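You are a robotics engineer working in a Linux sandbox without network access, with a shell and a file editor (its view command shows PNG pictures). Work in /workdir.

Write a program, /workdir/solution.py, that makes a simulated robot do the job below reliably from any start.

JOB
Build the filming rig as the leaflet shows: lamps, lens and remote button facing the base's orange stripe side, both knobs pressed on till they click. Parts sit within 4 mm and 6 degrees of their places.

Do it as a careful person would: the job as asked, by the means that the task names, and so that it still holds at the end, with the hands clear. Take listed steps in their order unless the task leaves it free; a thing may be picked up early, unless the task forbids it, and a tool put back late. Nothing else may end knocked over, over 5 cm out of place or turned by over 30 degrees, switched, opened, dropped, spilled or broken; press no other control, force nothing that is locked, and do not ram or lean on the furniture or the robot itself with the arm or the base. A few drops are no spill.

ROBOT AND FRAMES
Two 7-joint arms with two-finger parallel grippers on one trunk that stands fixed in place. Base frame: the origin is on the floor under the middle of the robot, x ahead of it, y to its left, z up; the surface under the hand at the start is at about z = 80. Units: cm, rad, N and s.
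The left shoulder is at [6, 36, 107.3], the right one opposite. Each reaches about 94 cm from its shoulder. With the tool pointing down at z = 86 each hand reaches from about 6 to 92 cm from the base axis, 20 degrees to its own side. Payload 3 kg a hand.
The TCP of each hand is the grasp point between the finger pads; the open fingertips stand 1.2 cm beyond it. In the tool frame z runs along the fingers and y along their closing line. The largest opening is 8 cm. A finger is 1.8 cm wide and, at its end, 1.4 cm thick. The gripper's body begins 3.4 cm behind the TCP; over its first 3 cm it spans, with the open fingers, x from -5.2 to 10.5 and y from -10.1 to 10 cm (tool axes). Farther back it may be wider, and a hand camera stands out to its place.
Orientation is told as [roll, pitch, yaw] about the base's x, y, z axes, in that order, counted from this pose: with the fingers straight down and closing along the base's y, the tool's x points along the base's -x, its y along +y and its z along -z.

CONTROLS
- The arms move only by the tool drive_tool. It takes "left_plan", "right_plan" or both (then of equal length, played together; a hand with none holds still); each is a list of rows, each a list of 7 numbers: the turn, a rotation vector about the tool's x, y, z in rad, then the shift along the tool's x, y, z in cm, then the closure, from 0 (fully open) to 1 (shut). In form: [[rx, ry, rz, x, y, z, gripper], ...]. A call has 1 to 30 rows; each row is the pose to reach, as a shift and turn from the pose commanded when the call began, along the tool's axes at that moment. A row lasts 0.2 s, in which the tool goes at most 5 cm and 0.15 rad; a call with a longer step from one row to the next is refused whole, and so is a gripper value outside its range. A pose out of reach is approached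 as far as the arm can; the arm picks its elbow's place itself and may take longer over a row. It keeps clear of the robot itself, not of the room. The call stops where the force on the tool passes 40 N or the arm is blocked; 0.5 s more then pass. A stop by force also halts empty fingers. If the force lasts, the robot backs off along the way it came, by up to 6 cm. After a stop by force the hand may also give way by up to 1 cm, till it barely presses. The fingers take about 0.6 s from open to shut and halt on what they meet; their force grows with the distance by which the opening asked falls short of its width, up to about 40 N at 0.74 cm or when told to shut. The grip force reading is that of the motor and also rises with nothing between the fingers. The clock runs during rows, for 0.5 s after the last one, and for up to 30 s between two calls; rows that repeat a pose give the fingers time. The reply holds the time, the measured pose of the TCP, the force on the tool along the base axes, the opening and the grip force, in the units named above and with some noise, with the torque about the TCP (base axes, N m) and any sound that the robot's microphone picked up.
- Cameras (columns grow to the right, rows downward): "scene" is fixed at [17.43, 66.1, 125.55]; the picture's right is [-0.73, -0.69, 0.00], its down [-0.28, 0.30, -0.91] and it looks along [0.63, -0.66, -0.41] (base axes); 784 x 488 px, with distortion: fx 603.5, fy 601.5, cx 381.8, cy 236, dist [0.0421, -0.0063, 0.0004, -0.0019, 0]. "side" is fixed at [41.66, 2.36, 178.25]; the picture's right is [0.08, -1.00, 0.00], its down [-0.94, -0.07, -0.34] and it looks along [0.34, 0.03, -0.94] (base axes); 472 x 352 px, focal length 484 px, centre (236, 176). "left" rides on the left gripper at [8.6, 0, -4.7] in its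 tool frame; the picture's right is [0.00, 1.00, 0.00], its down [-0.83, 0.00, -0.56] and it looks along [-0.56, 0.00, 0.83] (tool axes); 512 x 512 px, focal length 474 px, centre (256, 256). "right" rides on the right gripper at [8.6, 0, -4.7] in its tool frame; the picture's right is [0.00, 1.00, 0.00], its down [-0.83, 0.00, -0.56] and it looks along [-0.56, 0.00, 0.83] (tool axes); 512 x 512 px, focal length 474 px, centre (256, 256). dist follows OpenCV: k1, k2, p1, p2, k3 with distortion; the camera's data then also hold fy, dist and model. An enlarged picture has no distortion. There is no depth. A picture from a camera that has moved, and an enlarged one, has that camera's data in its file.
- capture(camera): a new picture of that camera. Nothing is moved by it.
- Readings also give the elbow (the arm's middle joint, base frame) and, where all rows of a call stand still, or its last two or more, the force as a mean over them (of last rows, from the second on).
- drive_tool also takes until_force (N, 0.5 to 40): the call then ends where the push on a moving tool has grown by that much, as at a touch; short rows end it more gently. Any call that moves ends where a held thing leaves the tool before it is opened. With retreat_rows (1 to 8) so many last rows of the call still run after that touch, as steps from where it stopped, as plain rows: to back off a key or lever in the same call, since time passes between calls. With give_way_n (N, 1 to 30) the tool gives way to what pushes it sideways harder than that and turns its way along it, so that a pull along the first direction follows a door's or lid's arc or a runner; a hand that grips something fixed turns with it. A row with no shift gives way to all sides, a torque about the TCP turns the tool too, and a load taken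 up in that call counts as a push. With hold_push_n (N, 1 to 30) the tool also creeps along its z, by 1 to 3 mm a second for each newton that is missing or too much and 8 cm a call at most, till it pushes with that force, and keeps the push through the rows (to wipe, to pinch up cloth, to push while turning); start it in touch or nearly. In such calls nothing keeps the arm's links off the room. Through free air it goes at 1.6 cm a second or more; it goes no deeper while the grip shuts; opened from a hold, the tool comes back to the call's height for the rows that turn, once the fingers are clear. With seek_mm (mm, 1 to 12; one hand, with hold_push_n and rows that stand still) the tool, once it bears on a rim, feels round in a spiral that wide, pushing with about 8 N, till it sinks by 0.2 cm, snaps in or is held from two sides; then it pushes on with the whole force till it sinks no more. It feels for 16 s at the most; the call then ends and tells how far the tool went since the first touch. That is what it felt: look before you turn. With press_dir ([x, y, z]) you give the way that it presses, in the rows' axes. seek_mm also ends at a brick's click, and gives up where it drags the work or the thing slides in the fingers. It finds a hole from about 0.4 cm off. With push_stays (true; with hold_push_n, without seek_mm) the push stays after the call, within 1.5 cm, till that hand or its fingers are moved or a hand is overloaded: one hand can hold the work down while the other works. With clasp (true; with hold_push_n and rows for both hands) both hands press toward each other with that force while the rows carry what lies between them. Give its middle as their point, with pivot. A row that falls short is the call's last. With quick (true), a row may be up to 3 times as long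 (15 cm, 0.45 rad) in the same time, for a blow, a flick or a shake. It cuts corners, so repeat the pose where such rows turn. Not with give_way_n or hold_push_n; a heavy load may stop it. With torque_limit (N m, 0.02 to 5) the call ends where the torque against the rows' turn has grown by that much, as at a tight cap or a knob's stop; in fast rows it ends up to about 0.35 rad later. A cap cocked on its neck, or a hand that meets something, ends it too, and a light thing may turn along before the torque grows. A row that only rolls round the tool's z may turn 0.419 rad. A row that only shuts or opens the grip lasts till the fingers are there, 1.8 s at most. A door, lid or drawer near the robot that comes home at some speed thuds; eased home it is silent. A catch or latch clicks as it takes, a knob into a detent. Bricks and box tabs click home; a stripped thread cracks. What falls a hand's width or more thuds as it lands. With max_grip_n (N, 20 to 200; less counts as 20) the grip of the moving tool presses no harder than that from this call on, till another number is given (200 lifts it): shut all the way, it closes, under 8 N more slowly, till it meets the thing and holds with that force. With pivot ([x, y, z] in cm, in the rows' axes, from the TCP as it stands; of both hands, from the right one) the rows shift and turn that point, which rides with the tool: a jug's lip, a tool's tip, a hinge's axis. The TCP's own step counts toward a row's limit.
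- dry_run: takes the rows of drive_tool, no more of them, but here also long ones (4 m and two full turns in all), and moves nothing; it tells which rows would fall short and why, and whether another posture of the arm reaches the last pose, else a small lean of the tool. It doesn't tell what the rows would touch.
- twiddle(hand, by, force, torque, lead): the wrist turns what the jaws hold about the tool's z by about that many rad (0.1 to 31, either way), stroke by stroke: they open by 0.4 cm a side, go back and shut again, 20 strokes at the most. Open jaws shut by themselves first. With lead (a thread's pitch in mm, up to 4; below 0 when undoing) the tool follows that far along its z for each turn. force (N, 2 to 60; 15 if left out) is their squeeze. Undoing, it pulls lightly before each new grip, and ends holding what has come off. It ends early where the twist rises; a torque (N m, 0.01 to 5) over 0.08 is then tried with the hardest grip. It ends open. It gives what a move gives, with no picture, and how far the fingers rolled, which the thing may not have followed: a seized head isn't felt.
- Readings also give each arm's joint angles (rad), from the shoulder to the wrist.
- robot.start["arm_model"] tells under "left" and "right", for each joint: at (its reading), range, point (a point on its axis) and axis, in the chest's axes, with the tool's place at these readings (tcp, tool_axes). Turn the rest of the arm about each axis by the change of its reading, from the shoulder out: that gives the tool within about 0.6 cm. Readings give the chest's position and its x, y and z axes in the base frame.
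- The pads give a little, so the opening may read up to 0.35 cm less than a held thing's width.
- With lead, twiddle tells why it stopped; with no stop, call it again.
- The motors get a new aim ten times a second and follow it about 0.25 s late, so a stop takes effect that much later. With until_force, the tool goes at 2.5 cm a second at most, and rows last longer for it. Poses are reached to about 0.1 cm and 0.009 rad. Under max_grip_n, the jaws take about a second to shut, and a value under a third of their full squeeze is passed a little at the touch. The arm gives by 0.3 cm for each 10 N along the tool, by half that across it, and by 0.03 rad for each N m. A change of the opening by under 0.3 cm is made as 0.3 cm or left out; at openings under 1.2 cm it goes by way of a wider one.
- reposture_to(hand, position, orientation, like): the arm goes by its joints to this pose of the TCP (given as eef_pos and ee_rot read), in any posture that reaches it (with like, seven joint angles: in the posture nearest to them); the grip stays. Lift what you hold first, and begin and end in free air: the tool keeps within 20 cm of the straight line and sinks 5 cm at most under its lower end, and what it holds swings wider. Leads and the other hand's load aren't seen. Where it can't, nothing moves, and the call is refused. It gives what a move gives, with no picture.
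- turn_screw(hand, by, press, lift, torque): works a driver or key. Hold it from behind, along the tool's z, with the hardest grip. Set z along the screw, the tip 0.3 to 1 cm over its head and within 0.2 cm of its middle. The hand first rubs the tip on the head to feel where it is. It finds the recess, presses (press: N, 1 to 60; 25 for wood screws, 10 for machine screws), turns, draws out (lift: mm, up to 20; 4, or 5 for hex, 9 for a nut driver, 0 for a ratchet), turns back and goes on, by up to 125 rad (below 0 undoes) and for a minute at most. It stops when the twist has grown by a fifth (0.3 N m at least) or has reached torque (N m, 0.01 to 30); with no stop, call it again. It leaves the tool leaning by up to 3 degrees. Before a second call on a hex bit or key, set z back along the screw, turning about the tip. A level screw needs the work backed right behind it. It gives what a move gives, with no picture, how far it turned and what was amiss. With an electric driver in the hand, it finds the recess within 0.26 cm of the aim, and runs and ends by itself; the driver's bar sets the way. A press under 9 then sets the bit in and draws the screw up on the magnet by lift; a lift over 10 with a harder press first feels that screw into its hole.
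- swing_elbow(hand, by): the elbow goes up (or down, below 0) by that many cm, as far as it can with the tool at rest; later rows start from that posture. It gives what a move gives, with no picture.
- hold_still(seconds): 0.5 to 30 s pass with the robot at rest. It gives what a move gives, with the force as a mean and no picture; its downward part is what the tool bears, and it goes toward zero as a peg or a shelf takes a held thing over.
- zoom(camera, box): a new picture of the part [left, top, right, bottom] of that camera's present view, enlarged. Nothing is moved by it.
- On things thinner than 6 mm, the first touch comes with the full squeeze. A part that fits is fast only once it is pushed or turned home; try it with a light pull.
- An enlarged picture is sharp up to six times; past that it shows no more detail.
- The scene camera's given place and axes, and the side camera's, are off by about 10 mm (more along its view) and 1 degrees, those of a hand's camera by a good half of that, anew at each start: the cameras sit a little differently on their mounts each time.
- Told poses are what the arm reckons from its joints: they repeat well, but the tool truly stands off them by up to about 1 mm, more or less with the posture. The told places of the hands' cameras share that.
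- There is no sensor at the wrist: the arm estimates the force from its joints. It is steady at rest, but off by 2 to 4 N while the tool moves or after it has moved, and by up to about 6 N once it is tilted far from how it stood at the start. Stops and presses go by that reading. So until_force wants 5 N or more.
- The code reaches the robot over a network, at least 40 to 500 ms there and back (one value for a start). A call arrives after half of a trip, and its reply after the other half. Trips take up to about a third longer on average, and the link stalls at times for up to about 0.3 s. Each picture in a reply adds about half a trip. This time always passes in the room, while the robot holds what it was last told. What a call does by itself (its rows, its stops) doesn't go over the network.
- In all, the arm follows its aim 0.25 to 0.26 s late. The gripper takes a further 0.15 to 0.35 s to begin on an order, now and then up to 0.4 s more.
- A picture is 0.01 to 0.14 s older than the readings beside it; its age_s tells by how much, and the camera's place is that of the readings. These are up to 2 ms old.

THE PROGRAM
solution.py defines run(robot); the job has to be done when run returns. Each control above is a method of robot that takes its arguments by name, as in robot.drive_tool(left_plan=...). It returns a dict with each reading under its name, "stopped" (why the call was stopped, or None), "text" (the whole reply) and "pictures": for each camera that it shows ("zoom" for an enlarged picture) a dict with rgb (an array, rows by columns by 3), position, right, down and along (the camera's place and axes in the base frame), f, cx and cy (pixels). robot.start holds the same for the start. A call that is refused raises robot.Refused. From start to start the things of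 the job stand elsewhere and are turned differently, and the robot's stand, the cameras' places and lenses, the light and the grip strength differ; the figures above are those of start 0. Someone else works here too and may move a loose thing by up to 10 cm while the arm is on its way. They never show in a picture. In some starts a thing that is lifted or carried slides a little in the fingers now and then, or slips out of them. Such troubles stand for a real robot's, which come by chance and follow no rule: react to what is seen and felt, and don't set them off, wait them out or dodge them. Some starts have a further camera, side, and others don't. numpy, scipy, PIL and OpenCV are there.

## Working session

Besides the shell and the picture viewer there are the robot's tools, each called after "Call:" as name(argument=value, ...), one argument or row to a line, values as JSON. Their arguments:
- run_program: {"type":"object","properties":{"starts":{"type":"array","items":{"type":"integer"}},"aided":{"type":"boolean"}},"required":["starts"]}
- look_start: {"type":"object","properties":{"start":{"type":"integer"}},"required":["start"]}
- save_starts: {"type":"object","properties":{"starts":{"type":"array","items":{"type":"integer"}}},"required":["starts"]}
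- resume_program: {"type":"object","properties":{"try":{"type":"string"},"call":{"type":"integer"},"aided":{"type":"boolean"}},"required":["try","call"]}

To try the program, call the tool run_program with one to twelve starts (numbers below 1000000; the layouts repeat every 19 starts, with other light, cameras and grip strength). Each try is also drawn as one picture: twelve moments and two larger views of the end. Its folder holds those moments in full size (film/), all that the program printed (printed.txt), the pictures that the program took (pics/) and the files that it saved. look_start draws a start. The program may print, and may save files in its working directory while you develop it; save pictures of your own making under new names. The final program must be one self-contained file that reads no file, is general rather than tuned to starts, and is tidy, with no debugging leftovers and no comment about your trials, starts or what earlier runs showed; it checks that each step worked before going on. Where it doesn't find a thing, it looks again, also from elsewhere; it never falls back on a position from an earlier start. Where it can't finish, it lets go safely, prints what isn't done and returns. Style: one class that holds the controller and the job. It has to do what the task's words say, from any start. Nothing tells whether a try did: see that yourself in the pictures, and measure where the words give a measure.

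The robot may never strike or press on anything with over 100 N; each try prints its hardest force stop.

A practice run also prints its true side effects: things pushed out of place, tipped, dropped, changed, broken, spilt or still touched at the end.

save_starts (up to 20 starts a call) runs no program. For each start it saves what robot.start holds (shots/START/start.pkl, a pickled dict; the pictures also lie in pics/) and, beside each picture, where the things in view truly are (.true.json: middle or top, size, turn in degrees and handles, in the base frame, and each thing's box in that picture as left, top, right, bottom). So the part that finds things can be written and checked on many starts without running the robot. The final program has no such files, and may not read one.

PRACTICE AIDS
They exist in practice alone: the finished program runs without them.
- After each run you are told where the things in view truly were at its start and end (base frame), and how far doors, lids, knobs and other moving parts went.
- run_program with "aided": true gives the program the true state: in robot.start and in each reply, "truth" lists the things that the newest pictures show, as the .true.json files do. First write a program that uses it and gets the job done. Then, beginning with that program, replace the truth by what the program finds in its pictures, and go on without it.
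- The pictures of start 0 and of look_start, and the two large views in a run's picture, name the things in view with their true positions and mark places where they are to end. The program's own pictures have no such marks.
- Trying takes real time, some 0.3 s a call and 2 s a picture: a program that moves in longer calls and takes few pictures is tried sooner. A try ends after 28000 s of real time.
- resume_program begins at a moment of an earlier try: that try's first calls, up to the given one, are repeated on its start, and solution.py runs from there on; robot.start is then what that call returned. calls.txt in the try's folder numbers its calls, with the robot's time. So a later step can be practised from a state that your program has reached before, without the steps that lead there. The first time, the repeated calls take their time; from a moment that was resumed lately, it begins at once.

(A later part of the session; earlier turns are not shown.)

```bash
cd /workdir; cat src/e_job.py
```

```text
# ---------------------------------------------------------------- the robot and the job

class RigBuilder:
    """Drives the arms, keeps the map of where things are, and works through the steps.

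    Whatever goes amiss raises RuntimeError; build then looks at how things stand and plans on from there.
    """

    def __init__(self, robot):
        self.robot, self.reading = robot, robot.start
        self.hands = [self.new_hand('left', 1), self.new_hand('right', -1)]
        self.working = self.hands[1]
        self.things, self.rig, self.racks, self.room = [], {}, [], []
        self.failed_moves, self.mirages = [], []
        self.floor, self.mat, self.clicks = 80.5, None, 0

    # ------------------------------------------------------------ arms

    def new_hand(self, name, side):
        hand = Record(name=name, side=side, opening=8, load=None, grip=None, span=0)
        hand.aim = self.tool(hand)
        hand.mount = hand.eye = inverse(hand.aim) @ self.camera_pose(self.robot.start['pictures'][name])
        chest = frame(np.transpose(self.reading['chest axes']), self.reading['chest position'])
        hand.shoulder = apply(chest, np.array(self.reading['arm_model'][name]['point'][0]))
        hand.home = shift([40, side * 45, 114]) @ DOWN
        return hand

    @staticmethod
    def camera_pose(data):
        axes = Rotation.from_matrix(np.c_[data['right'], data['down'], data['along']])
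        return frame(axes.as_matrix(), data['position'])

    def tool(self, hand):
        rotation = Rotation.from_euler('xyz', self.reading[f'{hand.name}_ee_rot']).as_matrix()
        return frame(rotation, self.reading[f'{hand.name}_eef_pos']) @ DOWN

    def width(self, hand):
        return self.reading[f'{hand.name}_grip_width']

    def rows(self, hand, poses):
        steps = difference(inverse(hand.aim) @ poses, np.eye(4))
        closure = np.full(len(steps), 1 - np.clip(hand.opening / 8, 0, 1))
        return {f'{hand.name}_plan': np.c_[steps[:, 3:], steps[:, :3], closure].tolist()}

    def drive(self, hand, poses, **options):
        """Sends the tool through the poses, one a row. False if it was stopped on the way."""
        arrived = True
        while len(poses) and arrived:
            count = np.argmax(np.r_[norm(difference(poses[:30], hand.aim)[:, 3:]), 9] > 2.2)
            self.reading = self.robot.drive_tool(**self.rows(hand, poses[:count]), **options)
            self.clicks += bool(re.search('heard:.*(snap|click)', self.reading['text']))
            arrived = not self.reading['stopped'] and norm(difference(self.tool(hand), poses[count - 1])[:3]) < 1.5
            hand.aim, poses = poses[count - 1] if arrived else self.tool(hand), poses[count:]
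            if hand.load:
                self.mind_load(hand)
        return arrived

    def mind_load(self, hand):
        part = hand.load
        part.pose = self.tool(hand) @ hand.grip
        if self.width(hand) < 0.6 * hand.span - 0.05 or 'left the tool' in (self.reading['stopped'] or ''):
            hand.load, part.lost = None, True
            raise RuntimeError(f'the {part.kind} slipped out of the fingers')

    def glide(self, hand, *stops, pace=4.6, settle=0):
        poses = path(hand, [hand.aim, *stops], pace)
        if not self.drive(hand, np.array([*poses, *[poses[-1]] * settle])):
            raise RuntimeError(f'the {hand.name} hand was stopped on its way')

    def feel(self, hand, goal, force, pace=0.3):
        """Moves straight to goal until the tool meets that force. False if it did."""
        return self.drive(hand, path(hand, [hand.aim, goal], pace), until_force=force)

    def jaws(self, hand, opening):
        hand.opening = min(opening, 8)
        self.drive(hand, hand.aim[None])

    def known(self, *but):
        return [thing for thing in self.things if not thing.lost and all(thing is not other for other in but)]

    def gaps(self, hand, tools):
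        obstacles, width = self.known(hand.load) + self.room, self.width(hand)
        if not hand.load:
            return clearance(tools, hand_form(*sorted([width, hand.opening])), obstacles)
        return np.minimum(clearance(tools, hand_form(width, width), obstacles),
                          clearance(tools @ hand.grip, hand.load.form, obstacles))

    def switch_to(self, hand):
        if self.working is not hand:
            self.travel(self.working, self.working.home, 0)
            self.working = hand

    def travel(self, hand, goal, settle=2):
        """Takes the hand to goal by the lowest way that is clear, once the other hand is out of the way."""
        self.switch_to(hand)
        ends, routes = np.array([hand.aim, within_reach(hand, goal)]), []
        at_ends = np.minimum(self.gaps(hand, ends) - 0.15, 2)
        for lift in (None, 0, 2, 4, 7, 10, 14, 18):
            over = [] if lift is None else within_reach(hand, raised(ends, ends[:, 2, 3].max() + lift - ends[:, 2, 3]))
            poses = path(hand, [ends[0], *over, ends[1]], 1, 0.06)
            wanted = (at_ends + 0.15 * norm(poses[:, None, :3, 3] - ends[:, :3, 3])).min(1)
            routes.append(((self.gaps(hand, poses) - np.minimum(wanted, 2)).min(), [*over, ends[1]]))
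            if routes[-1][0] > 0:
                break
        self.glide(hand, *max(routes, key=lambda route: route[0])[1], settle=settle)

    def can_follow(self, hand, stops):
        self.switch_to(hand)
        poses = path(hand, [hand.aim, *stops], 60, 0.8)
        return 'every row is in reach' in self.robot.dry_run(**self.rows(hand, poses))['text']

    # ------------------------------------------------------------ looking

    def look(self, hand):
        data = self.robot.zoom(camera=hand.name, box=[0, 0, 512, 512])['pictures']['zoom']
        picture = picture_from(data)
        picture.hand, picture.opening = hand, self.width(hand)
        picture.tool = self.camera_pose(data) @ inverse(hand.mount)
        hand.aim = nudge(hand.aim, 0.5 * difference(picture.tool, hand.aim))
        return self.located(picture)

    @staticmethod
    def located(picture):
        """Gives the picture its camera's place, and marks what the fingers hide."""
        fingers = boxes(*finger_boxes(picture.opening, picture.opening + 0.1))
        picture.camera, picture.fingers = picture.tool @ picture.hand.eye, [Record(form=fingers, pose=picture.tool)]
        picture.free = picture.framed & ~silhouette(picture, picture.tool, fingers.solids)
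        return picture

    def view(self, hand, point, yaw, pitch, distance, opening=8):
        """A picture of point from this far, with the tool turned by yaw and pitch (degrees)."""
        tool = turn(np.radians(yaw) * Z) @ turn(np.radians(pitch) * Y) @ DOWN
        camera = tool @ hand.eye
        hand.opening = opening
        self.travel(hand, shift(point - distance * camera[:3, 2] - camera[:3, 3]) @ tool)
        return self.look(hand)

    def add(self, kind, pose, cov, lost=False):
        self.things.append(Record(kind=kind, form=SHAPES[kind], pose=pose, cov=cov, lost=lost, step=None))
        return self.things[-1]

    def survey(self):
        """Finds the base, calibrates both hand cameras on it, and finds all else."""
        pictures, base = [], None
        for hand in self.hands:
            side = hand.side
            pictures += [self.view(hand, np.array([54, side * y - 3, self.floor]), 0, 8, 48) for y in (33, 6)]
            if not base:
                place = self.find_base(hand, pictures)
                base = self.rig['base'] = self.add('base', place.pose, place.cov)
            for point, yaw, pitch, distance, opening in (((0, 0, 0), 40, -5, 36, 4.5), ((0, 0, 0), -55, 5, 36, 4.5),
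                                                         ((-1, 25, 3), -65, 0, 40, 8), ((-1, 27, 3), 35, 0, 40, 8)):
                point = apply(base.pose, np.multiply(point, [1, side, 1]))
                pictures.append(self.view(hand, point, side * yaw, pitch, distance, opening))
        self.calibrate(base, pictures)
        pictures = [self.located(picture) for picture in pictures]
        self.find_mat(base, pictures)
        pictures = [picture for picture in pictures if picture.opening > 6]
        for kind in ('narrow rack', 'wide rack'):
            places = search(pictures, SHAPES[kind], self.floor, self.things, UPRIGHT, self.in_front)
            self.racks += [self.add(kind, place.pose, place.cov) for place in places[:1] if place.quality > 0.4]
        for step in STEPS:
            self.add(step.kind, base.pose, base.cov, lost=True)
        for kind, part in PARTS.items():
            if part.racked:
                self.pick_out(kind, pictures, 0.38, (0.4, UPRIGHT, self.in_rack))
            self.pick_out(kind, pictures, 0.38, (0, FLAT if kind in ('battery', 'knob') else UPRIGHT, self.in_front))

    def find_base(self, hand, pictures):
        for y in (-10, 15, -30, 35, None):
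            places = search(pictures, SHAPES['base'], self.floor, [], UPRIGHT)
            if places and places[0].quality > 0.42:
                return places[0]
            if y is not None:
                pictures = [self.view(hand, np.array([72, y, self.floor]), 0, 0, 50)]
        raise RuntimeError('the base is not to be seen')

    def calibrate(self, base, pictures):
        """Fits the cameras' mounts and the base's pose to how the base and the fingers appear in the pictures."""
        flat = shift([*base.pose[:2, 3], self.floor]) @ turn(Z * np.arctan2(base.pose[1, 0], base.pose[0, 0]))
        spread = np.array([1, 1, 1, 0.01, 0.01, 0.01] * 2 + [9, 9, 0.5, 0.002, 0.002, 1])
        change = np.zeros(18)

        def strain(change):
            eyes = {hand.name: nudge(hand.mount, part) for hand, part in zip(self.hands, np.split(change, 3))}
            misses = [whiten @ difference(picture.tool @ eyes[picture.hand.name] @ relative,
                                          nudge(flat, change[12:]) if is_base else picture.tool)
                      for picture, is_base, relative, whiten in sightings]
            return np.concatenate([change / spread, *misses])

        for base_doubt, finger_doubt in ((0.9, None), (0.25, 0.35), (0.15, 0.1)):
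            sightings = []
            for picture in pictures:
                picture.camera, picture.free, picture.fingers = picture.tool @ picture.hand.eye, picture.framed, []
                beliefs = [(base.form, base.pose, doubt(base_doubt, 0.015), doubt(0.05, 0.0015))]
                if finger_doubt and picture.opening < 6:
                    beliefs.append((fingertips(picture.opening), picture.tool, doubt(finger_doubt, 0.01),
                                    doubt(0.01, 0.01)))
                for form, pose, cov, noise in beliefs:
                    found = observe(picture, form, Record(pose=pose, cov=cov))
                    if found and found.quality > 0.5 and found.share > 0.4:
                        sightings.append((picture, form is base.form, inverse(picture.camera) @ found.pose,
                                          np.linalg.inv(np.linalg.cholesky(found.cov + noise))))
            change = least_squares(strain, change, x_scale=spread, loss='soft_l1', f_scale=2).x
            for hand, part in zip(self.hands, np.split(change, 3)):
                hand.eye = nudge(hand.mount, part)
            base.pose, base.cov = nudge(flat, change[12:]), doubt(0.04, 0.002)
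        if any(sum(entry[0].hand is hand for entry in sightings) < 3 for hand in self.hands):
            raise RuntimeError('the hand cameras could not be calibrated')
        self.floor = base.pose[2, 3]

    def find_mat(self, base, pictures):
        mat = self.mat = Record(form=SHAPES['mat'], pose=base.pose, cov=doubt((1.5, 1.5, 0.01), (0.001, 0.001, 0.02)))
        for picture in pictures:
            found = fit(picture, mat.form, mat.pose, mat, [base], (1.5, 0.8, 0.4, 0.2))
            if found:
                mat.pose, mat.cov = found.pose, found.cov + doubt((0.3, 0.3, 0.001), 0.0005)
        self.room = [mat, *surroundings(mat.pose)]

    def in_front(self, points):
        return (apply(inverse(self.mat.pose), points)[..., 0] < 21) & (points[..., 0] > 25)

    def in_rack(self, points):
        lowered = points * [1, 1, 0] + (self.floor + 1) * Z
        return np.any([inside(rack, lowered) for rack in self.racks] + [points[..., 0] < 0], 0)

    def support(self, point):
        """The height of the mat or the table under a point."""
        return self.floor if inside(self.mat, point * [1, 1, 0] + (self.floor - 0.25) * Z) else self.floor - 0.5

    def pick_out(self, kind, pictures, least, *guesses):
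        """Gives the lost parts of a kind the best places that the pictures bear out, if of the least quality.

        A guess tells how high over the mat to search, in which rests, and where.
        """
        missing = [thing for thing in self.things if thing.kind == kind and thing.lost]
        places = [place for height, rests, allowed in guesses if missing
                  for place in search(pictures, SHAPES[kind], self.floor + height, self.known(), rests, allowed)]
        for place in sorted(places, key=lambda place: -place.evidence * (1 if abs(place.pose[2, 2]) > 0.9 else 0.6)):
            middle = apply(place.pose, place.form.middle)
            disproved = sum(other == kind and norm(middle - spot) < 1.5 for other, spot in self.mirages)
            taken = any(inside(thing, middle, 0.4 * (thing.kind == kind)) for thing in self.known(*self.racks))
            if missing and place.quality > least + 0.15 * disproved and not taken:
                part = missing.pop(0)
                part.pose, part.cov, part.lost = place.pose, place.cov, False
                self.settle(part)

    def settle(self, part):
        """Where a loose part lies about flat on the mat or the table, or stands in a rack, takes it to be exactly so."""
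        if PARTS[part.kind].turns == ROUND and norm(part.pose[:2, 2]) > 0.1:
            part.pose = part.pose @ turn(Z * np.arctan2(part.pose[2, 1], part.pose[2, 0]))
        upward, middle = np.abs(part.pose[2, :3]).argmax(), apply(part.pose, part.form.middle)
        racked = PARTS[part.kind].racked and upward == 2 and self.in_rack(middle)
        miss = np.r_[self.support(middle) + 0.4 * racked + part.form.half[upward] - middle[2],
                     np.cross(part.pose[:3, upward], Z)[:2] * np.sign(part.pose[2, upward])]
        slopes = np.array([np.r_[Z, np.cross(middle - part.pose[:3, 3], Z)], np.r_[0 * X, X], np.r_[0 * X, Y]])
        spread = slopes @ part.cov @ slopes.T + np.diag([0.04, *[0.05 if racked else 0.004] * 2]) ** 2
        if abs(miss[0]) < 0.3 + 2 * spread[0, 0] ** 0.5 and norm(miss[1:]) < 0.04 + 3 * norm(np.diag(spread)[1:] ** 0.5):
            gain = part.cov @ slopes.T @ np.linalg.inv(spread)
            part.pose, part.cov = nudge(part.pose, gain @ miss), part.cov - gain @ slopes @ part.cov

    def track(self, picture, thing, *doubts):
        """Brings a thing's pose up to date, with those of the parts that it bears, looking wider by each doubt in turn.
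< truncated lines 264-338 >
...ot in self.rig or not (step.clicks or self.is_seated(part, step)):
                part.step = None
                del self.rig[step.name]

    # ------------------------------------------------------------ planning

    def free_spots(self, part):
        """Spots on the mat and the table, in front of the base, with room for the part."""
        spots = apply(self.mat.pose, np.array([[x, y, 0] for y in (0, 11, -11, 22, -22) for x in (-9.5, -20)]))
        room = boxes((*[norm(part.form.half[:2])] * 2, (0, 9)))
        spots = spots[np.argsort(clearance(shift(spots), room, self.known(part)) < 1, kind='stable')[:4]]
        return [np.r_[spot[:2], self.support(spot)] for spot in spots]

    def stations(self, part, step):
        """Where a part can be put down to be taken anew: each a joint or None, the part's poses there, and their costs."""
        form, turns = part.form, PARTS[part.kind].turns
        upright = abs(part.pose[2, 2]) > 0.8 if PARTS[part.kind].either_end else part.pose[2, 2] > 0.8
        for rest in RESTS[:1] if upright else RESTS[[0, 3] if turns > 2 else [0, 1, 3, 4]]:
            halves = np.abs(rest[:3, :3]) @ form.half
            yaws = turn(np.outer(np.arange(0, 6.28 / turns if rest[2, 2] > 0.5 else 6.28, np.pi / 4), Z))
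            poses = shift(np.array(self.free_spots(part)) + halves[2] * Z)[:, None] @ yaws @ rest @ shift(-form.middle)
            poses = poses.reshape(-1, 4, 4)
            if halves[2] < 8 * halves[:2].min():
                yield None, poses[clearance(poses, form, self.known(part)) > 0.5], 1 + 0.05 * (halves[2] / halves.min()) ** 2
        for other in STEPS:
            if PARTS[other.kind] is PARTS[step.kind] and other.kind != step.kind and other.name not in self.rig:
                yield other, (self.rig[other.parent].pose @ other.seat)[None], 2

    def rise(self, part):
        """How far a part has to be lifted to be clear of its rack or seat."""
        heights = np.arange(2.5, 7.1, 0.5)
        return heights[np.argmax(clearance(raised(part.pose, heights), part.form, self.known(part)) > 0.3)]

    def options(self, part, step):
        """The moves that bring a part toward its seat, directly or by way of a station, with their total costs."""
        alike, ways, obstacles = symmetries(part.kind), grasps(part.kind), self.known(part) + self.room
        yaws, seat, holder = alike[:PARTS[part.kind].turns], self.rig[step.parent].pose @ step.seat, self.working

        def effort(poses, copies, way, wanted, rise, lean_cost):
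            wanted = np.broadcast_to(wanted, (2, len(way.poses)))
            costs = efforts(self.hands, (poses[:, None] @ copies).reshape(-1, 4, 4), way, wanted, obstacles, rise, lean_cost)
            return costs.reshape(2, len(poses), len(copies), -1)

        def putting(joint, poses, way, wanted):
            return effort(poses, yaws, way, wanted, *((joint.depth + 1, 5) if joint else (2.5, 2)))

        def moves(joint, poses, onward):
            for way, take in takes:
                put = putting(joint, poses, way, np.isfinite(take).any(1)) + np.reshape(onward, (-1, 1, 1))
                totals = take.min(1) + put.min((1, 2))
                for h, g in np.argwhere(np.isfinite(totals)):
                    spot, yaw = divmod(put[h, ..., g].argmin(), len(yaws))
                    move = Record(hand=self.hands[h], part=part, joint=joint, width=way.width, grasp=way.poses[g],
                                  alike=alike[take[h, :, g].argmin()], place=poses[spot] @ yaws[yaw])
                    move.cost = totals[h, g] + 1.5 * sum(
                        old.hand is move.hand and old.part is part and old.joint is joint
                        and norm(difference(old.grasp, move.grasp)[3:]) < 0.2 for old in self.failed_moves)
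                    yield move

        if holder.load is part:
            takes = [(Record(width=holder.span, poses=inverse(holder.grip)[None]),
                      np.array([[[0 if hand is holder else np.inf]] for hand in self.hands]))]
        else:
            takes = [(way, effort(part.pose[None], alike, way, True, self.rise(part), 2)[:, 0] + way.costs) for way in ways]
        found = list(moves(step, seat[None], 0))
        if min((move.cost for move in found), default=9) > 3:
            fits = [putting(step, seat[None], way, True).min((1, 2)) + way.costs for way in ways]
            for joint, poses, cost in self.stations(part, step):
                if len(poses):
                    onward = [(effort(poses, alike, way, np.isfinite(fit), 2.5, 2) + fit[:, None, None]).min((0, 2, 3))
                              for way, fit in zip(ways, fits)]
                    found += moves(joint, poses, cost + np.minimum(np.min(onward, 0), 30 - 5 * poses[:, 2, 2]))
        return found

    def plan(self, step):
        """The cheapest move toward this step that the arm can follow."""
        load = self.working.load
        parts = [load] if load else [thing for thing in self.known() if thing.kind == step.kind and not thing.step]
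        for move in sorted((move for part in parts for move in self.options(part, step)), key=lambda m: m.cost)[:30]:
            hand, take, put = move.hand, move.part.pose @ move.alike @ move.grasp, move.place @ move.grasp
            over = [within_reach(hand, raised(tool, max(108 - tool[2, 3], 0))) for tool in (take, put)]
            if self.can_follow(hand, [over[0], take, over[0], over[1], put]):
                return move
        if load:
            self.set_down(self.working)
        raise RuntimeError(f'no grasp brings the {step.kind} to its place')

    # ------------------------------------------------------------ handling

    def clasp(self, hand, part, width):
        """Shuts the fingers. False if they don't meet the part's width."""
        squeeze = PARTS[part.kind].squeeze
        self.jaws(hand, width - squeeze if squeeze else 0)
        return max(width - 0.3 - (squeeze or 0), 0.1) < self.width(hand) < width + 0.25

    def take(self, move):
        """Looks closely at the part, grasps it and lifts it clear. False if it isn't where the move has it."""
        hand, part = move.hand, move.part
        part.pose = planned = part.pose @ move.alike
        hand.opening = min(move.width + 1.3, 8)
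        self.travel(hand, part.pose @ move.grasp @ shift(-7 * Z))
        lever = -planned[:3, :3] @ part.form.middle
        seen = self.track(self.look(hand), part, part.cov + doubt(0.15, 0.04, lever),
                          part.cov + doubt((1, 1, 0.2), (0.05, 0.05, 0.3), lever))
        if seen is False:
            part.lost = True
            self.mirages.append((part.kind, apply(part.pose, part.form.middle)))
            return False
        self.settle(part)
        part.pose = nearest_alike(part.kind, part.pose, planned)
        goal, rise = part.pose @ move.grasp, self.rise(part)
        if norm(difference(goal, planned @ move.grasp) * [1, 1, 1, 5, 5, 5]) > 1:
            return False
        self.glide(hand, within_reach(hand, goal @ shift(-2.5 * Z), 0.3), pace=2.5)
        if not self.feel(hand, goal, 10, 0.5) and norm(difference(hand.aim, goal)[:3]) > 0.4:
            raise RuntimeError(f'the fingers do not get round the {part.kind}')
        if not self.clasp(hand, part, move.width):
            self.let_go(hand, move.width)
            raise RuntimeError(f'the fingers missed the {part.kind}')
        hand.load, hand.grip, hand.span = part, inverse(move.grasp), move.width
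        upward = part.pose[:3, 2] if part.pose[2, 2] > 0.99 else Z
        self.glide(hand, shift(rise * upward) @ hand.aim, pace=1.3)
        return True

    def let_go(self, hand, width):
        hand.load = None
        self.jaws(hand, width + 1.2)
        self.glide(hand, *within_reach(hand, hand.aim @ shift([-3 * Z, -7 * Z]), 0.3), pace=2.3, settle=2)

    def stand(self, hand, place):
        """Puts the part that the hand holds down on the mat or the table."""
        part = hand.load
        self.travel(hand, raised(place, 3) @ inverse(hand.grip))
        if self.track_load(self.look(hand), hand) is not False:
            self.glide(hand, raised(place, 1.5) @ inverse(hand.grip), pace=2)
        self.feel(hand, raised(place, -0.6) @ inverse(hand.grip), 6)
        self.let_go(hand, hand.span)
        part.cov = doubt(0.15, 0.03)
        part.lost = self.track(self.look(hand), part, part.cov, doubt(0.6, 0.2)) is False
        self.settle(part)

    def set_down(self, hand):
        """Puts the part down on a free spot, turned as it is."""
        part = hand.load
        middle = self.free_spots(part)[0] + np.abs(part.pose[2, :3]) @ part.form.half * Z
        self.stand(hand, shift(middle - apply(part.pose, part.form.middle)) @ part.pose)

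    def insert(self, hand, joint, place):
        """Slides the part that the hand holds into its seat, feeling for the mouth where it meets the rim."""
        part, parent = hand.load, self.rig[joint.parent]
        seat = inverse(parent.pose) @ place

        def tool_at(height):
            return parent.pose @ raised(seat, height) @ inverse(hand.grip)

        def height():
            return (inverse(parent.pose @ seat) @ part.pose)[2, 3]

        before = tool_at(0)
        self.travel(hand, tool_at(joint.depth + 4.5))
        picture = self.look(hand)
        if self.track_load(picture, hand) is False or self.track_rig(picture, parent) is False:
            self.set_down(hand)
            raise RuntimeError(f'the {part.kind} or the {joint.parent} is not where it was')
        if norm(difference(tool_at(0), before) * [1, 1, 1, 5, 5, 5]) > 0.8:
            return False
        for reach in (3, 4, 6):
            self.glide(hand, tool_at(joint.depth + 1), pace=2, settle=2)
            picture = self.look(hand)
            self.track_load(picture, hand)
            self.track(picture, parent, parent.cov + DRIFT)
            axis, mouth = parent.pose[:3, 2], apply(parent.pose @ seat, (joint.depth + 0.5) * Z)
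            start = frame(hand.aim[:3, :3], mouth - picture.tool[:3, :3] @ hand.grip[:3, 3])
            self.drive(hand, shift(-np.outer(np.arange(0, joint.depth + 1.3, 0.25), axis)) @ start, until_force=8)
            if height() > 0.5:
                self.drive(hand, np.array([hand.aim] * 2), hold_push_n=10, seek_mm=reach,
                           press_dir=(-axis @ hand.aim[:3, :3]).tolist())
                hand.aim = self.tool(hand)
            if height() < 0.5:
                return True
            self.glide(hand, shift((joint.depth + 1 - height()) * axis) @ hand.aim, pace=1)
        raise RuntimeError(f'the {part.kind} does not go into its seat')

    def press_knob(self, hand, axis, clicks):
        """Presses the knob that the hand holds till it clicks; failing that, presses on its top with the fingertips."""
        knob = hand.load
        if self.clicks == clicks:
            self.feel(hand, shift(-1.8 * axis) @ hand.aim, 28, 0.2)
        self.let_go(hand, hand.span)
        if self.clicks == clicks:
            self.jaws(hand, 0)
            top = frame(hand.aim[:3, :3], apply(knob.pose, 1.5 * Z) - 1.15 * hand.aim[:3, 2])
            self.glide(hand, shift(1.2 * axis) @ top, pace=2)
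            self.feel(hand, shift(-2 * axis) @ top, 35, 0.2)
            self.glide(hand, shift(1.2 * axis) @ top, pace=1)
            self.let_go(hand, hand.span)
        if self.clicks == clicks:
            raise RuntimeError('the knob does not click')

    def fit_part(self, move, step):
        """Seats the part that the hand holds, lets go of it, and looks whether it stays."""
        hand, part, joint, clicks = move.hand, move.part, move.joint, self.clicks
        parent = self.rig[joint.parent]
        if not self.insert(hand, joint, move.place):
            return
        if joint.clicks:
            self.press_knob(hand, parent.pose[:3, 2], clicks)
        else:
            self.let_go(hand, move.width)
        part.pose = nearest_alike(part.kind, part.pose, parent.pose @ joint.seat)
        part.cov = doubt((0.08, 0.08, 0.25), 0.03)
        picture = self.look(hand)
        self.track_rig(picture, parent)
        seen = self.track(picture, part, part.cov, doubt((0.3, 0.3, 1), 0.08))
        if seen is False and self.clasp(hand, part, move.width):
            hand.load = part
            raise RuntimeError(f'the {part.kind} clings to a finger')
        if joint is step:
            part.step, self.rig[step.name] = step, part
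            self.failed_moves.clear()
        if seen is False or not self.is_seated(part, joint):
            raise RuntimeError(f'the {part.kind} does not seem to be in its seat')

    def advance(self, step):
        """Makes one move toward this step."""
        for part in self.things:
            if part.lost:
                self.find_again(part)
        move = self.plan(step)
        try:
            if move.hand.load or self.take(move):
                if move.joint:
                    self.fit_part(move, step)
                else:
                    self.stand(move.hand, move.place)
        except RuntimeError:
            self.failed_moves += [move] * (not move.part.lost)
            raise

    def recover(self):
        """Backs the hand away from whatever went amiss; with free fingers, looks whether the rig has suffered."""
        hand = self.working
        away = raised(hand.aim, 2) if hand.load else hand.aim @ shift(-4 * Z)
        self.feel(hand, within_reach(hand, away), 20, 0.5)
        if not hand.load:
            self.inspect()

    def open_steps(self):
        return [step for step in STEPS if step.name not in self.rig]

    def build(self):
        self.survey()
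        setbacks, shaken = 0, False
        for _ in range(90):
            try:
                if shaken:
                    self.recover()
                shaken = False
                if self.open_steps():
                    self.advance(self.open_steps()[0])
                if not self.open_steps():
                    self.inspect()
                    if not self.open_steps():
                        return
            except (RuntimeError, self.robot.Refused) as trouble:
                setbacks, shaken = setbacks + 1, True
                print(f'Setback: {trouble}.')
                if setbacks > 15:
                    break
        raise RuntimeError('too many setbacks')

    def withdraw(self):
        """Puts down what is still held, and takes the hand clear."""
        hand = self.working
        if hand.load:
            self.set_down(hand)
        self.travel(hand, hand.home)


def run(robot):
    builder = RigBuilder(robot)
    for task in (builder.build, builder.withdraw):
        try:
            task()
        except (RuntimeError, LookupError, robot.Refused) as trouble:
            print(f'Stopped: {trouble}.')
    undone = ', '.join(step.name for step in builder.open_steps())
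    print(f'Not done: {undone}.' if undone else 'The rig is built.')
```

```bash
cd /workdir; sed -n 260,342p src/e_job.py
```

```text
            part.pose, part.cov = nudge(part.pose, gain @ miss), part.cov - gain @ slopes @ part.cov

    def track(self, picture, thing, *doubts):
        """Brings a thing's pose up to date, with those of the parts that it bears, looking wider by each doubt in turn.

        False if it isn't there, None if too little of its place shows.
        """
        best = None
        for cov in doubts:
            found = observe(picture, thing.form, Record(pose=thing.pose, cov=cov), self.known(thing))
            if found and found.share > 0.15 and (not best or found.quality > max(best.quality + 0.1, 0.5)):
                best = found
            if not best or best.quality > 0.7:
                break
        if best and best.quality > 0.38:
            self.carry_along(thing, best.pose @ inverse(thing.pose))
            thing.cov = best.cov
        return best and bool(best.quality > 0.38)

    def carry_along(self, thing, motion):
        thing.pose = motion @ thing.pose
        for part in self.things:
            if part.step and self.rig.get(part.step.parent) is thing:
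                self.carry_along(part, motion)

    def track_rig(self, picture, parent):
        """Tracks the base, and then the part of the rig that is to bear another."""
        base = self.rig['base']
        seen = self.track(picture, base, doubt(0.08, 0.002), doubt((0.8, 0.8, 0.08), (0.002, 0.002, 0.06)))
        if parent is base:
            return seen
        return self.track(picture, parent, parent.cov + doubt(0.05, 0.012), doubt(0.3, 0.05))

    def track_load(self, picture, hand):
        """Measures how the part sits in the fingers, where it may have slid or swung about their closing line."""
        part, axes = hand.load, np.kron(np.eye(2), picture.tool[:3, :3])
        part.pose = picture.tool @ hand.grip
        seen = self.track(picture, part, *(
            axes @ doubt((slide, 0.04, slide), (0.015, swing, 0.015), hand.grip[:3, 3]) @ axes.T
            for slide, swing in ((0.12, 0.03), (0.6, 0.2), (0.6, 0.7))))
        hand.grip = inverse(picture.tool) @ part.pose
        return seen

    def find_again(self, part):
        """Looks for a lost part around where it was last known, then over the whole table."""
        last, middle = apply(part.pose, part.form.middle), self.mat.pose[:3, 3]
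        spots = [(last, (-40, 30))] + [(middle + [x, y, 0], (-30, 30)) for x in (0, -22) for y in (0, 28, -28)]
        spots.sort(key=lambda spot: norm(spot[0] - last))
        guesses = [(0, FLAT, self.in_front), (1.8, FLAT, self.in_front), (0, ASKEW, self.in_front)]
        pictures = []
        for point, yaws in spots:
            hand = self.hands[int(point[1] < 0)]
            pictures += [self.view(hand, np.r_[point[:2], self.floor], hand.side * yaw, 0, 40) for yaw in yaws]
            self.pick_out(part.kind, pictures[-2:], 0.5, *guesses)
            if not part.lost:
                return
        self.pick_out(part.kind, pictures, 0.36, *guesses)
        if part.lost:
            raise LookupError(f'the {part.kind} is not to be found')

    def is_seated(self, part, step):
        seat = self.rig[step.parent].pose @ step.seat
        miss = difference(nearest_alike(part.kind, part.pose, seat), seat)
        return norm(miss[:3]) < 0.55 and norm(miss[3:]) < 0.14

    def inspect(self):
        """Looks at the rig from two sides, and strikes off the steps whose parts are not in their seats."""
        base, hand = self.rig['base'], self.working
        pictures = [self.view(hand, apply(base.pose, np.array([0, y, 8])), -10 * y, 0, 36) for y in (5, -5)]
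        if not any([self.track_rig(picture, base) for picture in pictures]):
            self.carry_along(base, self.find_base(hand, pictures).pose @ inverse(base.pose))
        fitted = [self.rig[step.name] for step in STEPS if step.name in self.rig]
        sightings = [[self.track(picture, part, part.cov + doubt(0.08, 0.02), doubt((0.3, 0.3, 1), 0.08))
                      for picture in pictures] for part in fitted]
        bearers = {part.step.parent for part, seen in zip(fitted, sightings) if any(seen)}
        for part, seen in zip(fitted, sightings):
            step = part.step
            part.lost = False in seen and not any(seen) and step.name not in bearers and not step.clicks
            if part.lost or step.parent not in self.rig or not (step.clicks or self.is_seated(part, step)):
                part.step = None
                del self.rig[step.name]

    # ------------------------------------------------------------ planning
```

```bash
cd /workdir; cat src/a_geometry.py src/b_shapes.py
```

```text
"""Builds the filming rig with two arms, guided by the hand cameras.

Every part is known by its shape. Its pose is found by fitting that shape's edges and colours to pictures. A search
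over grasps then picks a hand and a grip that reach both the part and its seat without touching anything else.
Units are cm, rad and N. A part's frame has its origin under its middle, z up, and its front toward -x.
"""
import itertools
import re
from types import SimpleNamespace as Record

import cv2
import numpy as np
from scipy.optimize import least_squares
from scipy.spatial.transform import Rotation

X, Y, Z = np.eye(3)
CORNERS = np.array(list(itertools.product((-1, 1), repeat=3)))


# ---------------------------------------------------------------- geometry

def frame(rotation=np.eye(3), position=(0, 0, 0)):
    """A 4 x 4 pose, or a stack of them."""
    out = np.zeros(np.broadcast_shapes(np.shape(rotation)[:-2], np.shape(position)[:-1]) + (4, 4))
    out[..., :3, :3], out[..., :3, 3], out[..., 3, 3] = rotation, position, 1
    return out


def shift(vector):
    return frame(position=vector)


def turn(vector):
    vector = np.asarray(vector, float)
    return frame(Rotation.from_rotvec(vector.reshape(-1, 3)).as_matrix().reshape(vector.shape + (3,)))


def inverse(pose):
    back = np.swapaxes(pose[..., :3, :3], -1, -2)
    return frame(back, -(back @ pose[..., :3, 3:])[..., 0])


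def apply(pose, points):
    return points @ np.swapaxes(pose[..., :3, :3], -1, -2) + (pose[..., None, :3, 3] if pose.ndim > 2 else pose[:3, 3])


def nudge(pose, change):
    """Shifts a pose by change[:3] and turns it about its origin by change[3:], both along the outer axes."""
    return frame(turn(change[..., 3:6])[..., :3, :3] @ pose[..., :3, :3], pose[..., :3, 3] + change[..., :3])


def difference(pose, start):
    """The nudge that takes start to pose."""
    rotation = Rotation.from_matrix(pose[..., :3, :3] @ np.swapaxes(start[..., :3, :3], -1, -2))
    return np.concatenate([pose[..., :3, 3] - start[..., :3, 3], rotation.as_rotvec()], -1)


def doubt(position, rotation, lever=(0, 0, 0)):
    """The covariance of a nudge, from its deviations; lever leads from the centre of turning to the origin."""
    root = np.diag(np.r_[np.broadcast_to(position, 3), np.broadcast_to(rotation, 3)]).astype(float)
    root[:3, 3:] = np.cross(root[3:, 3:], lever).T
    return root @ root.T


def norm(v):
    return np.linalg.norm(v, axis=-1)


def unit(v):
    return v / (norm(v)[..., None] + 1e-12)


def dot(a, b):
    return (a * b).sum(-1)


def between(a, b, step):
    """The middles of equal stretches from a to b, each about step long."""
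    count = max(1, round(np.linalg.norm(np.subtract(b, a)) / step))
    return a + np.multiply.outer((np.arange(count) + 0.5) / count, np.subtract(b, a))


# ---------------------------------------------------------------- shapes
# A piece lists edge samples (point, tangent, the two faces' normals, bevel radius), flank samples of round pieces
# (point on the axis, axis, radius, outward slope, side), skin samples (point, normal, colour) and a solid box.

RED, TEAL, YELLOW, BLUE, ORANGE, GOLD, PALE, SILVER, DARK, SLATE, CREAM = range(11)
COLOUR_RANGES = np.array([  # from and to, of log(red / green), log(blue / green) and log(brightness / 100)
    [0.4, 1.3, -0.3, 0.3, -1, 1], [-1, -0.2, -0.25, 0.2, -1.2, 1], [0.03, 0.33, -1.6, -0.55, -0.6, 1],
    [-1, -0.25, 0.3, 0.9, -1, 1], [0.37, 0.9, -1.3, -0.35, -1, 1], [0, 0.33, -1, -0.35, -1.2, 1],
    [-0.12, 0.19, -0.3, 0.2, -0.25, 1], [-0.12, 0.17, -0.15, 0.2, -0.7, 1], [-0.17, 0.2, -0.15, 0.3, -3, -0.25],
    [-0.17, 0.11, 0, 0.3, -3, 0.35], [-0.05, 0.22, -0.75, -0.22, -0.5, 1]])


def extent(*spans):
    """Middle and half size of a box; each span is (from, to) or a half size about zero."""
    low, high = np.array([(-s, s) if np.isscalar(s) else sorted(s) for s in spans], float).T
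    return (low + high) / 2, (high - low) / 2


def line(a, b, normal, other=None, bevel=0.0, step=0.3):
    rest = np.r_[unit(np.subtract(b, a)), normal, normal if other is None else other, bevel]
    return [np.r_[p, rest] for p in between(a, b, max(step, norm(np.subtract(b, a)) / 30))]


def block(x, y, z, colour, bevel=0.04):
    middle, half = extent(x, y, z)
    inner, edges, skin = half - bevel, [], []
    for k, sign in itertools.product(range(3), (-1, 1)):
        along, a, b = np.roll(np.eye(3), -k, 0) * [[1], [sign], [1]]
        for side in (-b, b):
            centre = middle + (a + side) * inner
            edges += line(centre - along * inner, centre + along * inner, a, side, bevel)
        for p, q in itertools.product(*(between(-d * inner, d * inner, max(0.5, d @ half / 5)) for d in (along, b))):
            skin.append(np.r_[middle + a * half + p + q, a, colour])
    return Record(edges=edges, flanks=[], skin=skin, solids=[np.r_[middle, half]])


def outline(x, y, z, normal):
    """The rim of a square hole or the border of a flat mark; the span along normal is a single level."""
    middle, half = extent(x, y, z)
    a, b = np.diag(half)[half > 0]
    corners = middle + np.array([a + b, a - b, -a - b, b - a, a + b])
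    edges = sum((line(p, q, normal) for p, q in zip(corners, corners[1:])), [])
    return Record(edges=edges, flanks=[], skin=[], solids=[])


def lathe(profile, colour, at=(0, 0, 0), axis=Z, smooth=False):
    """A solid of revolution; the (radius, height) profile runs from its foot to its top."""
    profile = np.array([(0, profile[0][1]), *profile, (0, profile[-1][1])], float)
    normals = unit(np.diff(profile, axis=0))[:, ::-1] * [1, -1]
    count = int(np.clip(24 * profile[:, 0].max(), 12, 32))
    spokes = turn(np.outer(np.arange(count) * 2 * np.pi / count, axis))[:, :3, :3] @ Y
    edges, flanks, skin = [], [], []
    for (r, h), a, b in zip(profile[1:], normals, normals[1:]):
        edges += [np.r_[at + r * s + h * axis, np.cross(axis, s), a[0] * s + a[1] * axis, b[0] * s + b[1] * axis,
                        -1e-6 * smooth] for s in spokes]
    for a, b, n in zip(profile, profile[1:], normals):
        skin += [np.r_[at + r * s + h * axis, n[0] * s + n[1] * axis, colour]
                 for r, h in between(a, b, 0.6) for s in spokes[::2] if norm(b - a) > 0.25]
        if n[0] > 0.3:
            flanks += [np.r_[at + h * axis, axis, r, n, side] for r, h in between(a, b, 0.3) for side in (-1, 1)]
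    low, high = profile[[0, -1], 1]
    half = np.where(axis, (high - low) / 2, profile[:, 0].max())
    return Record(edges=edges, flanks=flanks, skin=skin, solids=[np.r_[at + axis * (low + high) / 2, half]])


def disc(radius, colour, at, axis):
    """A round mark: a button, or the mouth of a round hole."""
    return lathe([(radius, -0.02), (radius, 0.01)], colour, at, axis, smooth=True)


def shape(*pieces):
    """Joins pieces; each sample gets the number of the solid that it belongs to."""
    edges, flanks, skin, solids = [], [], [], []
    for piece in pieces:
        solids += piece.solids
        for rows, more in ((edges, piece.edges), (flanks, piece.flanks), (skin, piece.skin)):
            rows += [np.r_[row, len(solids) - 1] for row in more]
    return bounded(np.array(solids), edges=np.array(edges), flanks=np.reshape(flanks, (-1, 11)), skin=np.array(skin),
                   aspects=None)


def bounded(solids, **more):
    low, high = (solids[:, :3] - solids[:, 3:]).min(0), (solids[:, :3] + solids[:, 3:]).max(0)
    return Record(solids=solids, middle=(low + high) / 2, half=(high - low) / 2, **more)


def boxes(*spans):
    """A form that is only ever kept clear of."""
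    return bounded(np.array([np.concatenate(extent(*span)) for span in spans]))


def level(z):
    return z, z


def fingertips(opening):
    """The fingers' ends, with the edges that the hand's own camera sees, in the tool's frame."""
    pieces = []
    for side in (-1, 1):
        inside, seam, outside = side * (opening / 2 + np.array([0.25, 0.92, 1.43]))
        pad = block(0.9, (inside, seam), (-0.62, 0.9), DARK)
        shell = block(0.9, (seam, outside), (-0.62, 0.9), SILVER)
        ends = (([0.9, seam, -0.62], [0.9, seam, 0.9]), ([0.7, inside, 1.08], [0.7, seam, 1.08]),
                ([0.9, inside, -0.62], [0.9, seam, -0.62]))
        pad.edges = [row for a, b in ends for row in line(a, b, X, -X, step=0.1)]
        shell.edges = line([0.9, outside, -0.62], [0.9, outside, 0.6], X, -X, step=0.2)
        pieces += [pad, shell]
    return shape(*pieces)


def finger_boxes(narrow, wide):
    """The room that the fingers sweep between two openings, in the tool's frame."""
    return [(x, (side * (narrow / 2 + inner), side * (wide / 2 + outer)), z) for side in (-1, 1)
            for x, inner, outer, z in ((0.9, 0, 1.45, (-0.65, 0.9)), (0.7, 0, 1.45, (0.9, 1.15)),
                                       (1.05, 0.6, 2.6, (-3.4, -0.65)))]


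def hand_form(narrow, wide):
    """The fingers, the gripper's body, its socket, the camera with its stalk, and the wrist."""
    return boxes(*finger_boxes(narrow, wide), (2.3, 10.1, (-5, -3.4)), (3.2, 10.1, (-10, -5)),
                 ((-5.2, 0), 1.8, (-8.4, -4.4)), ((7.3, 11), 1.7, (-8.2, -4.2)), ((3, 9), 1, (-10, -6)),
                 (5.5, 5.5, (-15, -10)), (7, 7, (-27, -15)))


POST_SOCKETS = [(1.8, y) for y in (11, 0, -11)]
SHAPES = {
    'base': shape(
        block(5, 15, (0, 1.6), SLATE, 0.45), block((-5.02, -4.9), 2, (0.5, 1.17), ORANGE, 0),
        lathe([(1.35, 1.6), (1.35, 3.6)], SLATE, (-2.6, 5.6, 0)), disc(1.05, DARK, (-2.6, 5.6, 3.6), Z),
        block((-3.58, -1.62), (-7.5, -3.7), (1.5, 3.2), SLATE, 0.08),
        outline((-3.28, -1.92), (-7.18, -4.02), level(3.2), Z),
        *[piece for x, y in POST_SOCKETS for piece in (
            block((x - 1.3, x + 1.3), (y - 1.3, y + 1.3), (1.5, 4), SLATE, 0.1),
            outline((x - 0.857, x + 0.857), (y - 0.857, y + 0.857), level(4), Z))]),
    'mat': shape(block(13.75, 39.45, (-0.5, 0), PALE)),
    'narrow rack': shape(block(11.5, 2.4, (0, 2), SLATE)),
    'wide rack': shape(block(9.5, 3.4, (0, 2), SLATE)),
    'microphone': shape(
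        lathe([(0.9, 0), (0.9, 4.5)], DARK), lathe([(0.9, 4.5), (0.9, 6.9), (0.75, 7.3)], SILVER)),
    'remote': shape(block(0.6, 1.5, (0, 5.2), PALE, 0.2), disc(0.75, RED, (-0.63, 0, 3.8), -X)),
    'windshield': shape(
        lathe([(1.45, 0), (1.7, 0.4), (1.7, 2.8), (1.45, 3.6), (0.7, 4.1), (0.1, 4.2)], YELLOW, smooth=True),
        disc(1.05, DARK, (0, 0, 0), -Z)),
    'short post': shape(block(0.79, 0.79, (0, 7), GOLD)),
    'long post': shape(block(0.79, 0.79, (0, 11), SILVER)),
    'cradle': shape(
        block(1.8, 3.1, (1.9, 3.5), DARK, 0.07), outline(1.5, 2.8, level(3.5), Z),
        block(1.29, 1.29, (0, 2), DARK, 0.08), outline(0.85, 0.85, level(0), -Z)),
    'camera': shape(
        block(1.39, 2.69, (0, 4.6), PALE, 0.33), disc(0.4, RED, (0, 1.4, 4.65), Z),
        lathe([(1.18, 1.39), (1.18, 2.18)], DARK, (0, -0.8, 3), -X)),
    'lamp': shape(
        block(1.3, 2.8, (0, 6.2), PALE, 0.1), outline(0.85, 0.85, level(0), -Z),
        block((1.2, 3.35), 2.3, (0, 2.8), PALE), outline((1.3, 3.03), 1.95, level(2.8), Z),
        lathe([(0.3, 6.2), (0.3, 6.85), (0.2, 7)], SILVER, (0.1, 0, 0)),
        block((-2.05, -1.3), 2, (0, 0.37), PALE), block((-1.34, -1.25), 2.1, (0.8, 5.75), CREAM, 0),
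        *[block(x, side * np.array(y), (0, 5.8), PALE)
          for side in (-1, 1) for x, y in (((-2.05, -1.3), (2.4, 2.8)), ((-2.05, -1.73), (2, 2.4)))]),
    'battery': shape(block(0.8, 1.9, (0, 5.2), TEAL, 0.16), block(0.81, 1.91, (4.4, 4.8), PALE, 0)),
    'orange filter': shape(block(0.15, 2.34, (0, 5.6), ORANGE), block(0.15, 1.2, (5.5, 7.8), ORANGE)),
    'blue filter': shape(block(0.15, 2.34, (0, 5.6), BLUE), block(0.15, 1.2, (5.5, 7.8), BLUE)),
    'knob': shape(lathe([(0.9, 0), (0.9, 1.4), (0.8, 1.5)], RED), disc(0.42, DARK, (0, 0, 0), -Z)),
}


def hidden(points, eye, solids):
    """For each point and each box (middle, half size): does the box hide the point from eye?"""
    ray = (eye - points)[:, None] + 1e-9
    middle, width = (solids[:, :3] - points[:, None]) / ray, np.abs(solids[:, 3:] / ray)
    enter, leave = (middle - width).max(2), (middle + width).min(2)
    return (leave - np.maximum(enter, 0) > 0.001) & (enter < 1)


def in_sight(form, eye, rows, weights):
    """The rows (point first, solid's number last) that weigh and that no other solid of the form hides."""
    rows, weights = rows[weights > 0.02], weights[weights > 0.02]
    clear = ~(hidden(rows[:, :3], eye, form.solids) & (rows[:, -1:] != np.arange(len(form.solids)))).any(1)
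    return np.c_[rows[clear, :-1], weights[clear]]


def edges_seen(form, eye):
    """Rows of point, tangent and weight for the outlines and creases that show from eye."""
    e, f = form.edges, form.flanks
    point, a, b, bevel = e[:, :3], e[:, 6:9], e[:, 9:12], e[:, 12]
    fa, fb = dot(eye - point, a) - bevel, dot(eye - point, b) - bevel
    border = fa * fb < 0
    normal = unit(np.where(border[:, None], a * np.abs(fb)[:, None] + b * np.abs(fa)[:, None], a + b))
    crease = (fa > 0) * (bevel >= 0) * np.where(dot(a, b) > 0.99, 1, 0.5) / (1 + (180 * bevel / norm(eye - point)) ** 2)
    axis, (radius, outward, upward, side) = f[:, 3:6], f[:, 6:10].T[..., None]
    height = dot(eye - f[:, :3], axis)[:, None]
    across = eye - f[:, :3] - height * axis
    cos = (radius - upward * height / outward) / (norm(across)[:, None] + 1e-9)
    spoke = cos * unit(across) + side * np.sqrt(np.clip(1 - cos ** 2, 0, 1)) * np.cross(axis, unit(across))
    rows = np.r_[np.c_[point + normal * bevel[:, None], e[:, 3:6], e[:, -1]],
                 np.c_[f[:, :3] + spoke * radius, axis * outward - spoke * upward, f[:, -1]]]
    return in_sight(form, eye, rows, np.r_[np.where(border, 1, crease), np.abs(cos[:, 0]) < 0.95])


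def skin_seen(form, eye):
    """Rows of point, colour and weight for the faces that show from eye."""
    facing = dot(unit(eye - form.skin[:, :3]), form.skin[:, 3:6])
    return in_sight(form, eye, form.skin[:, [0, 1, 2, 6, 7]], facing * (facing > 0.2))
```

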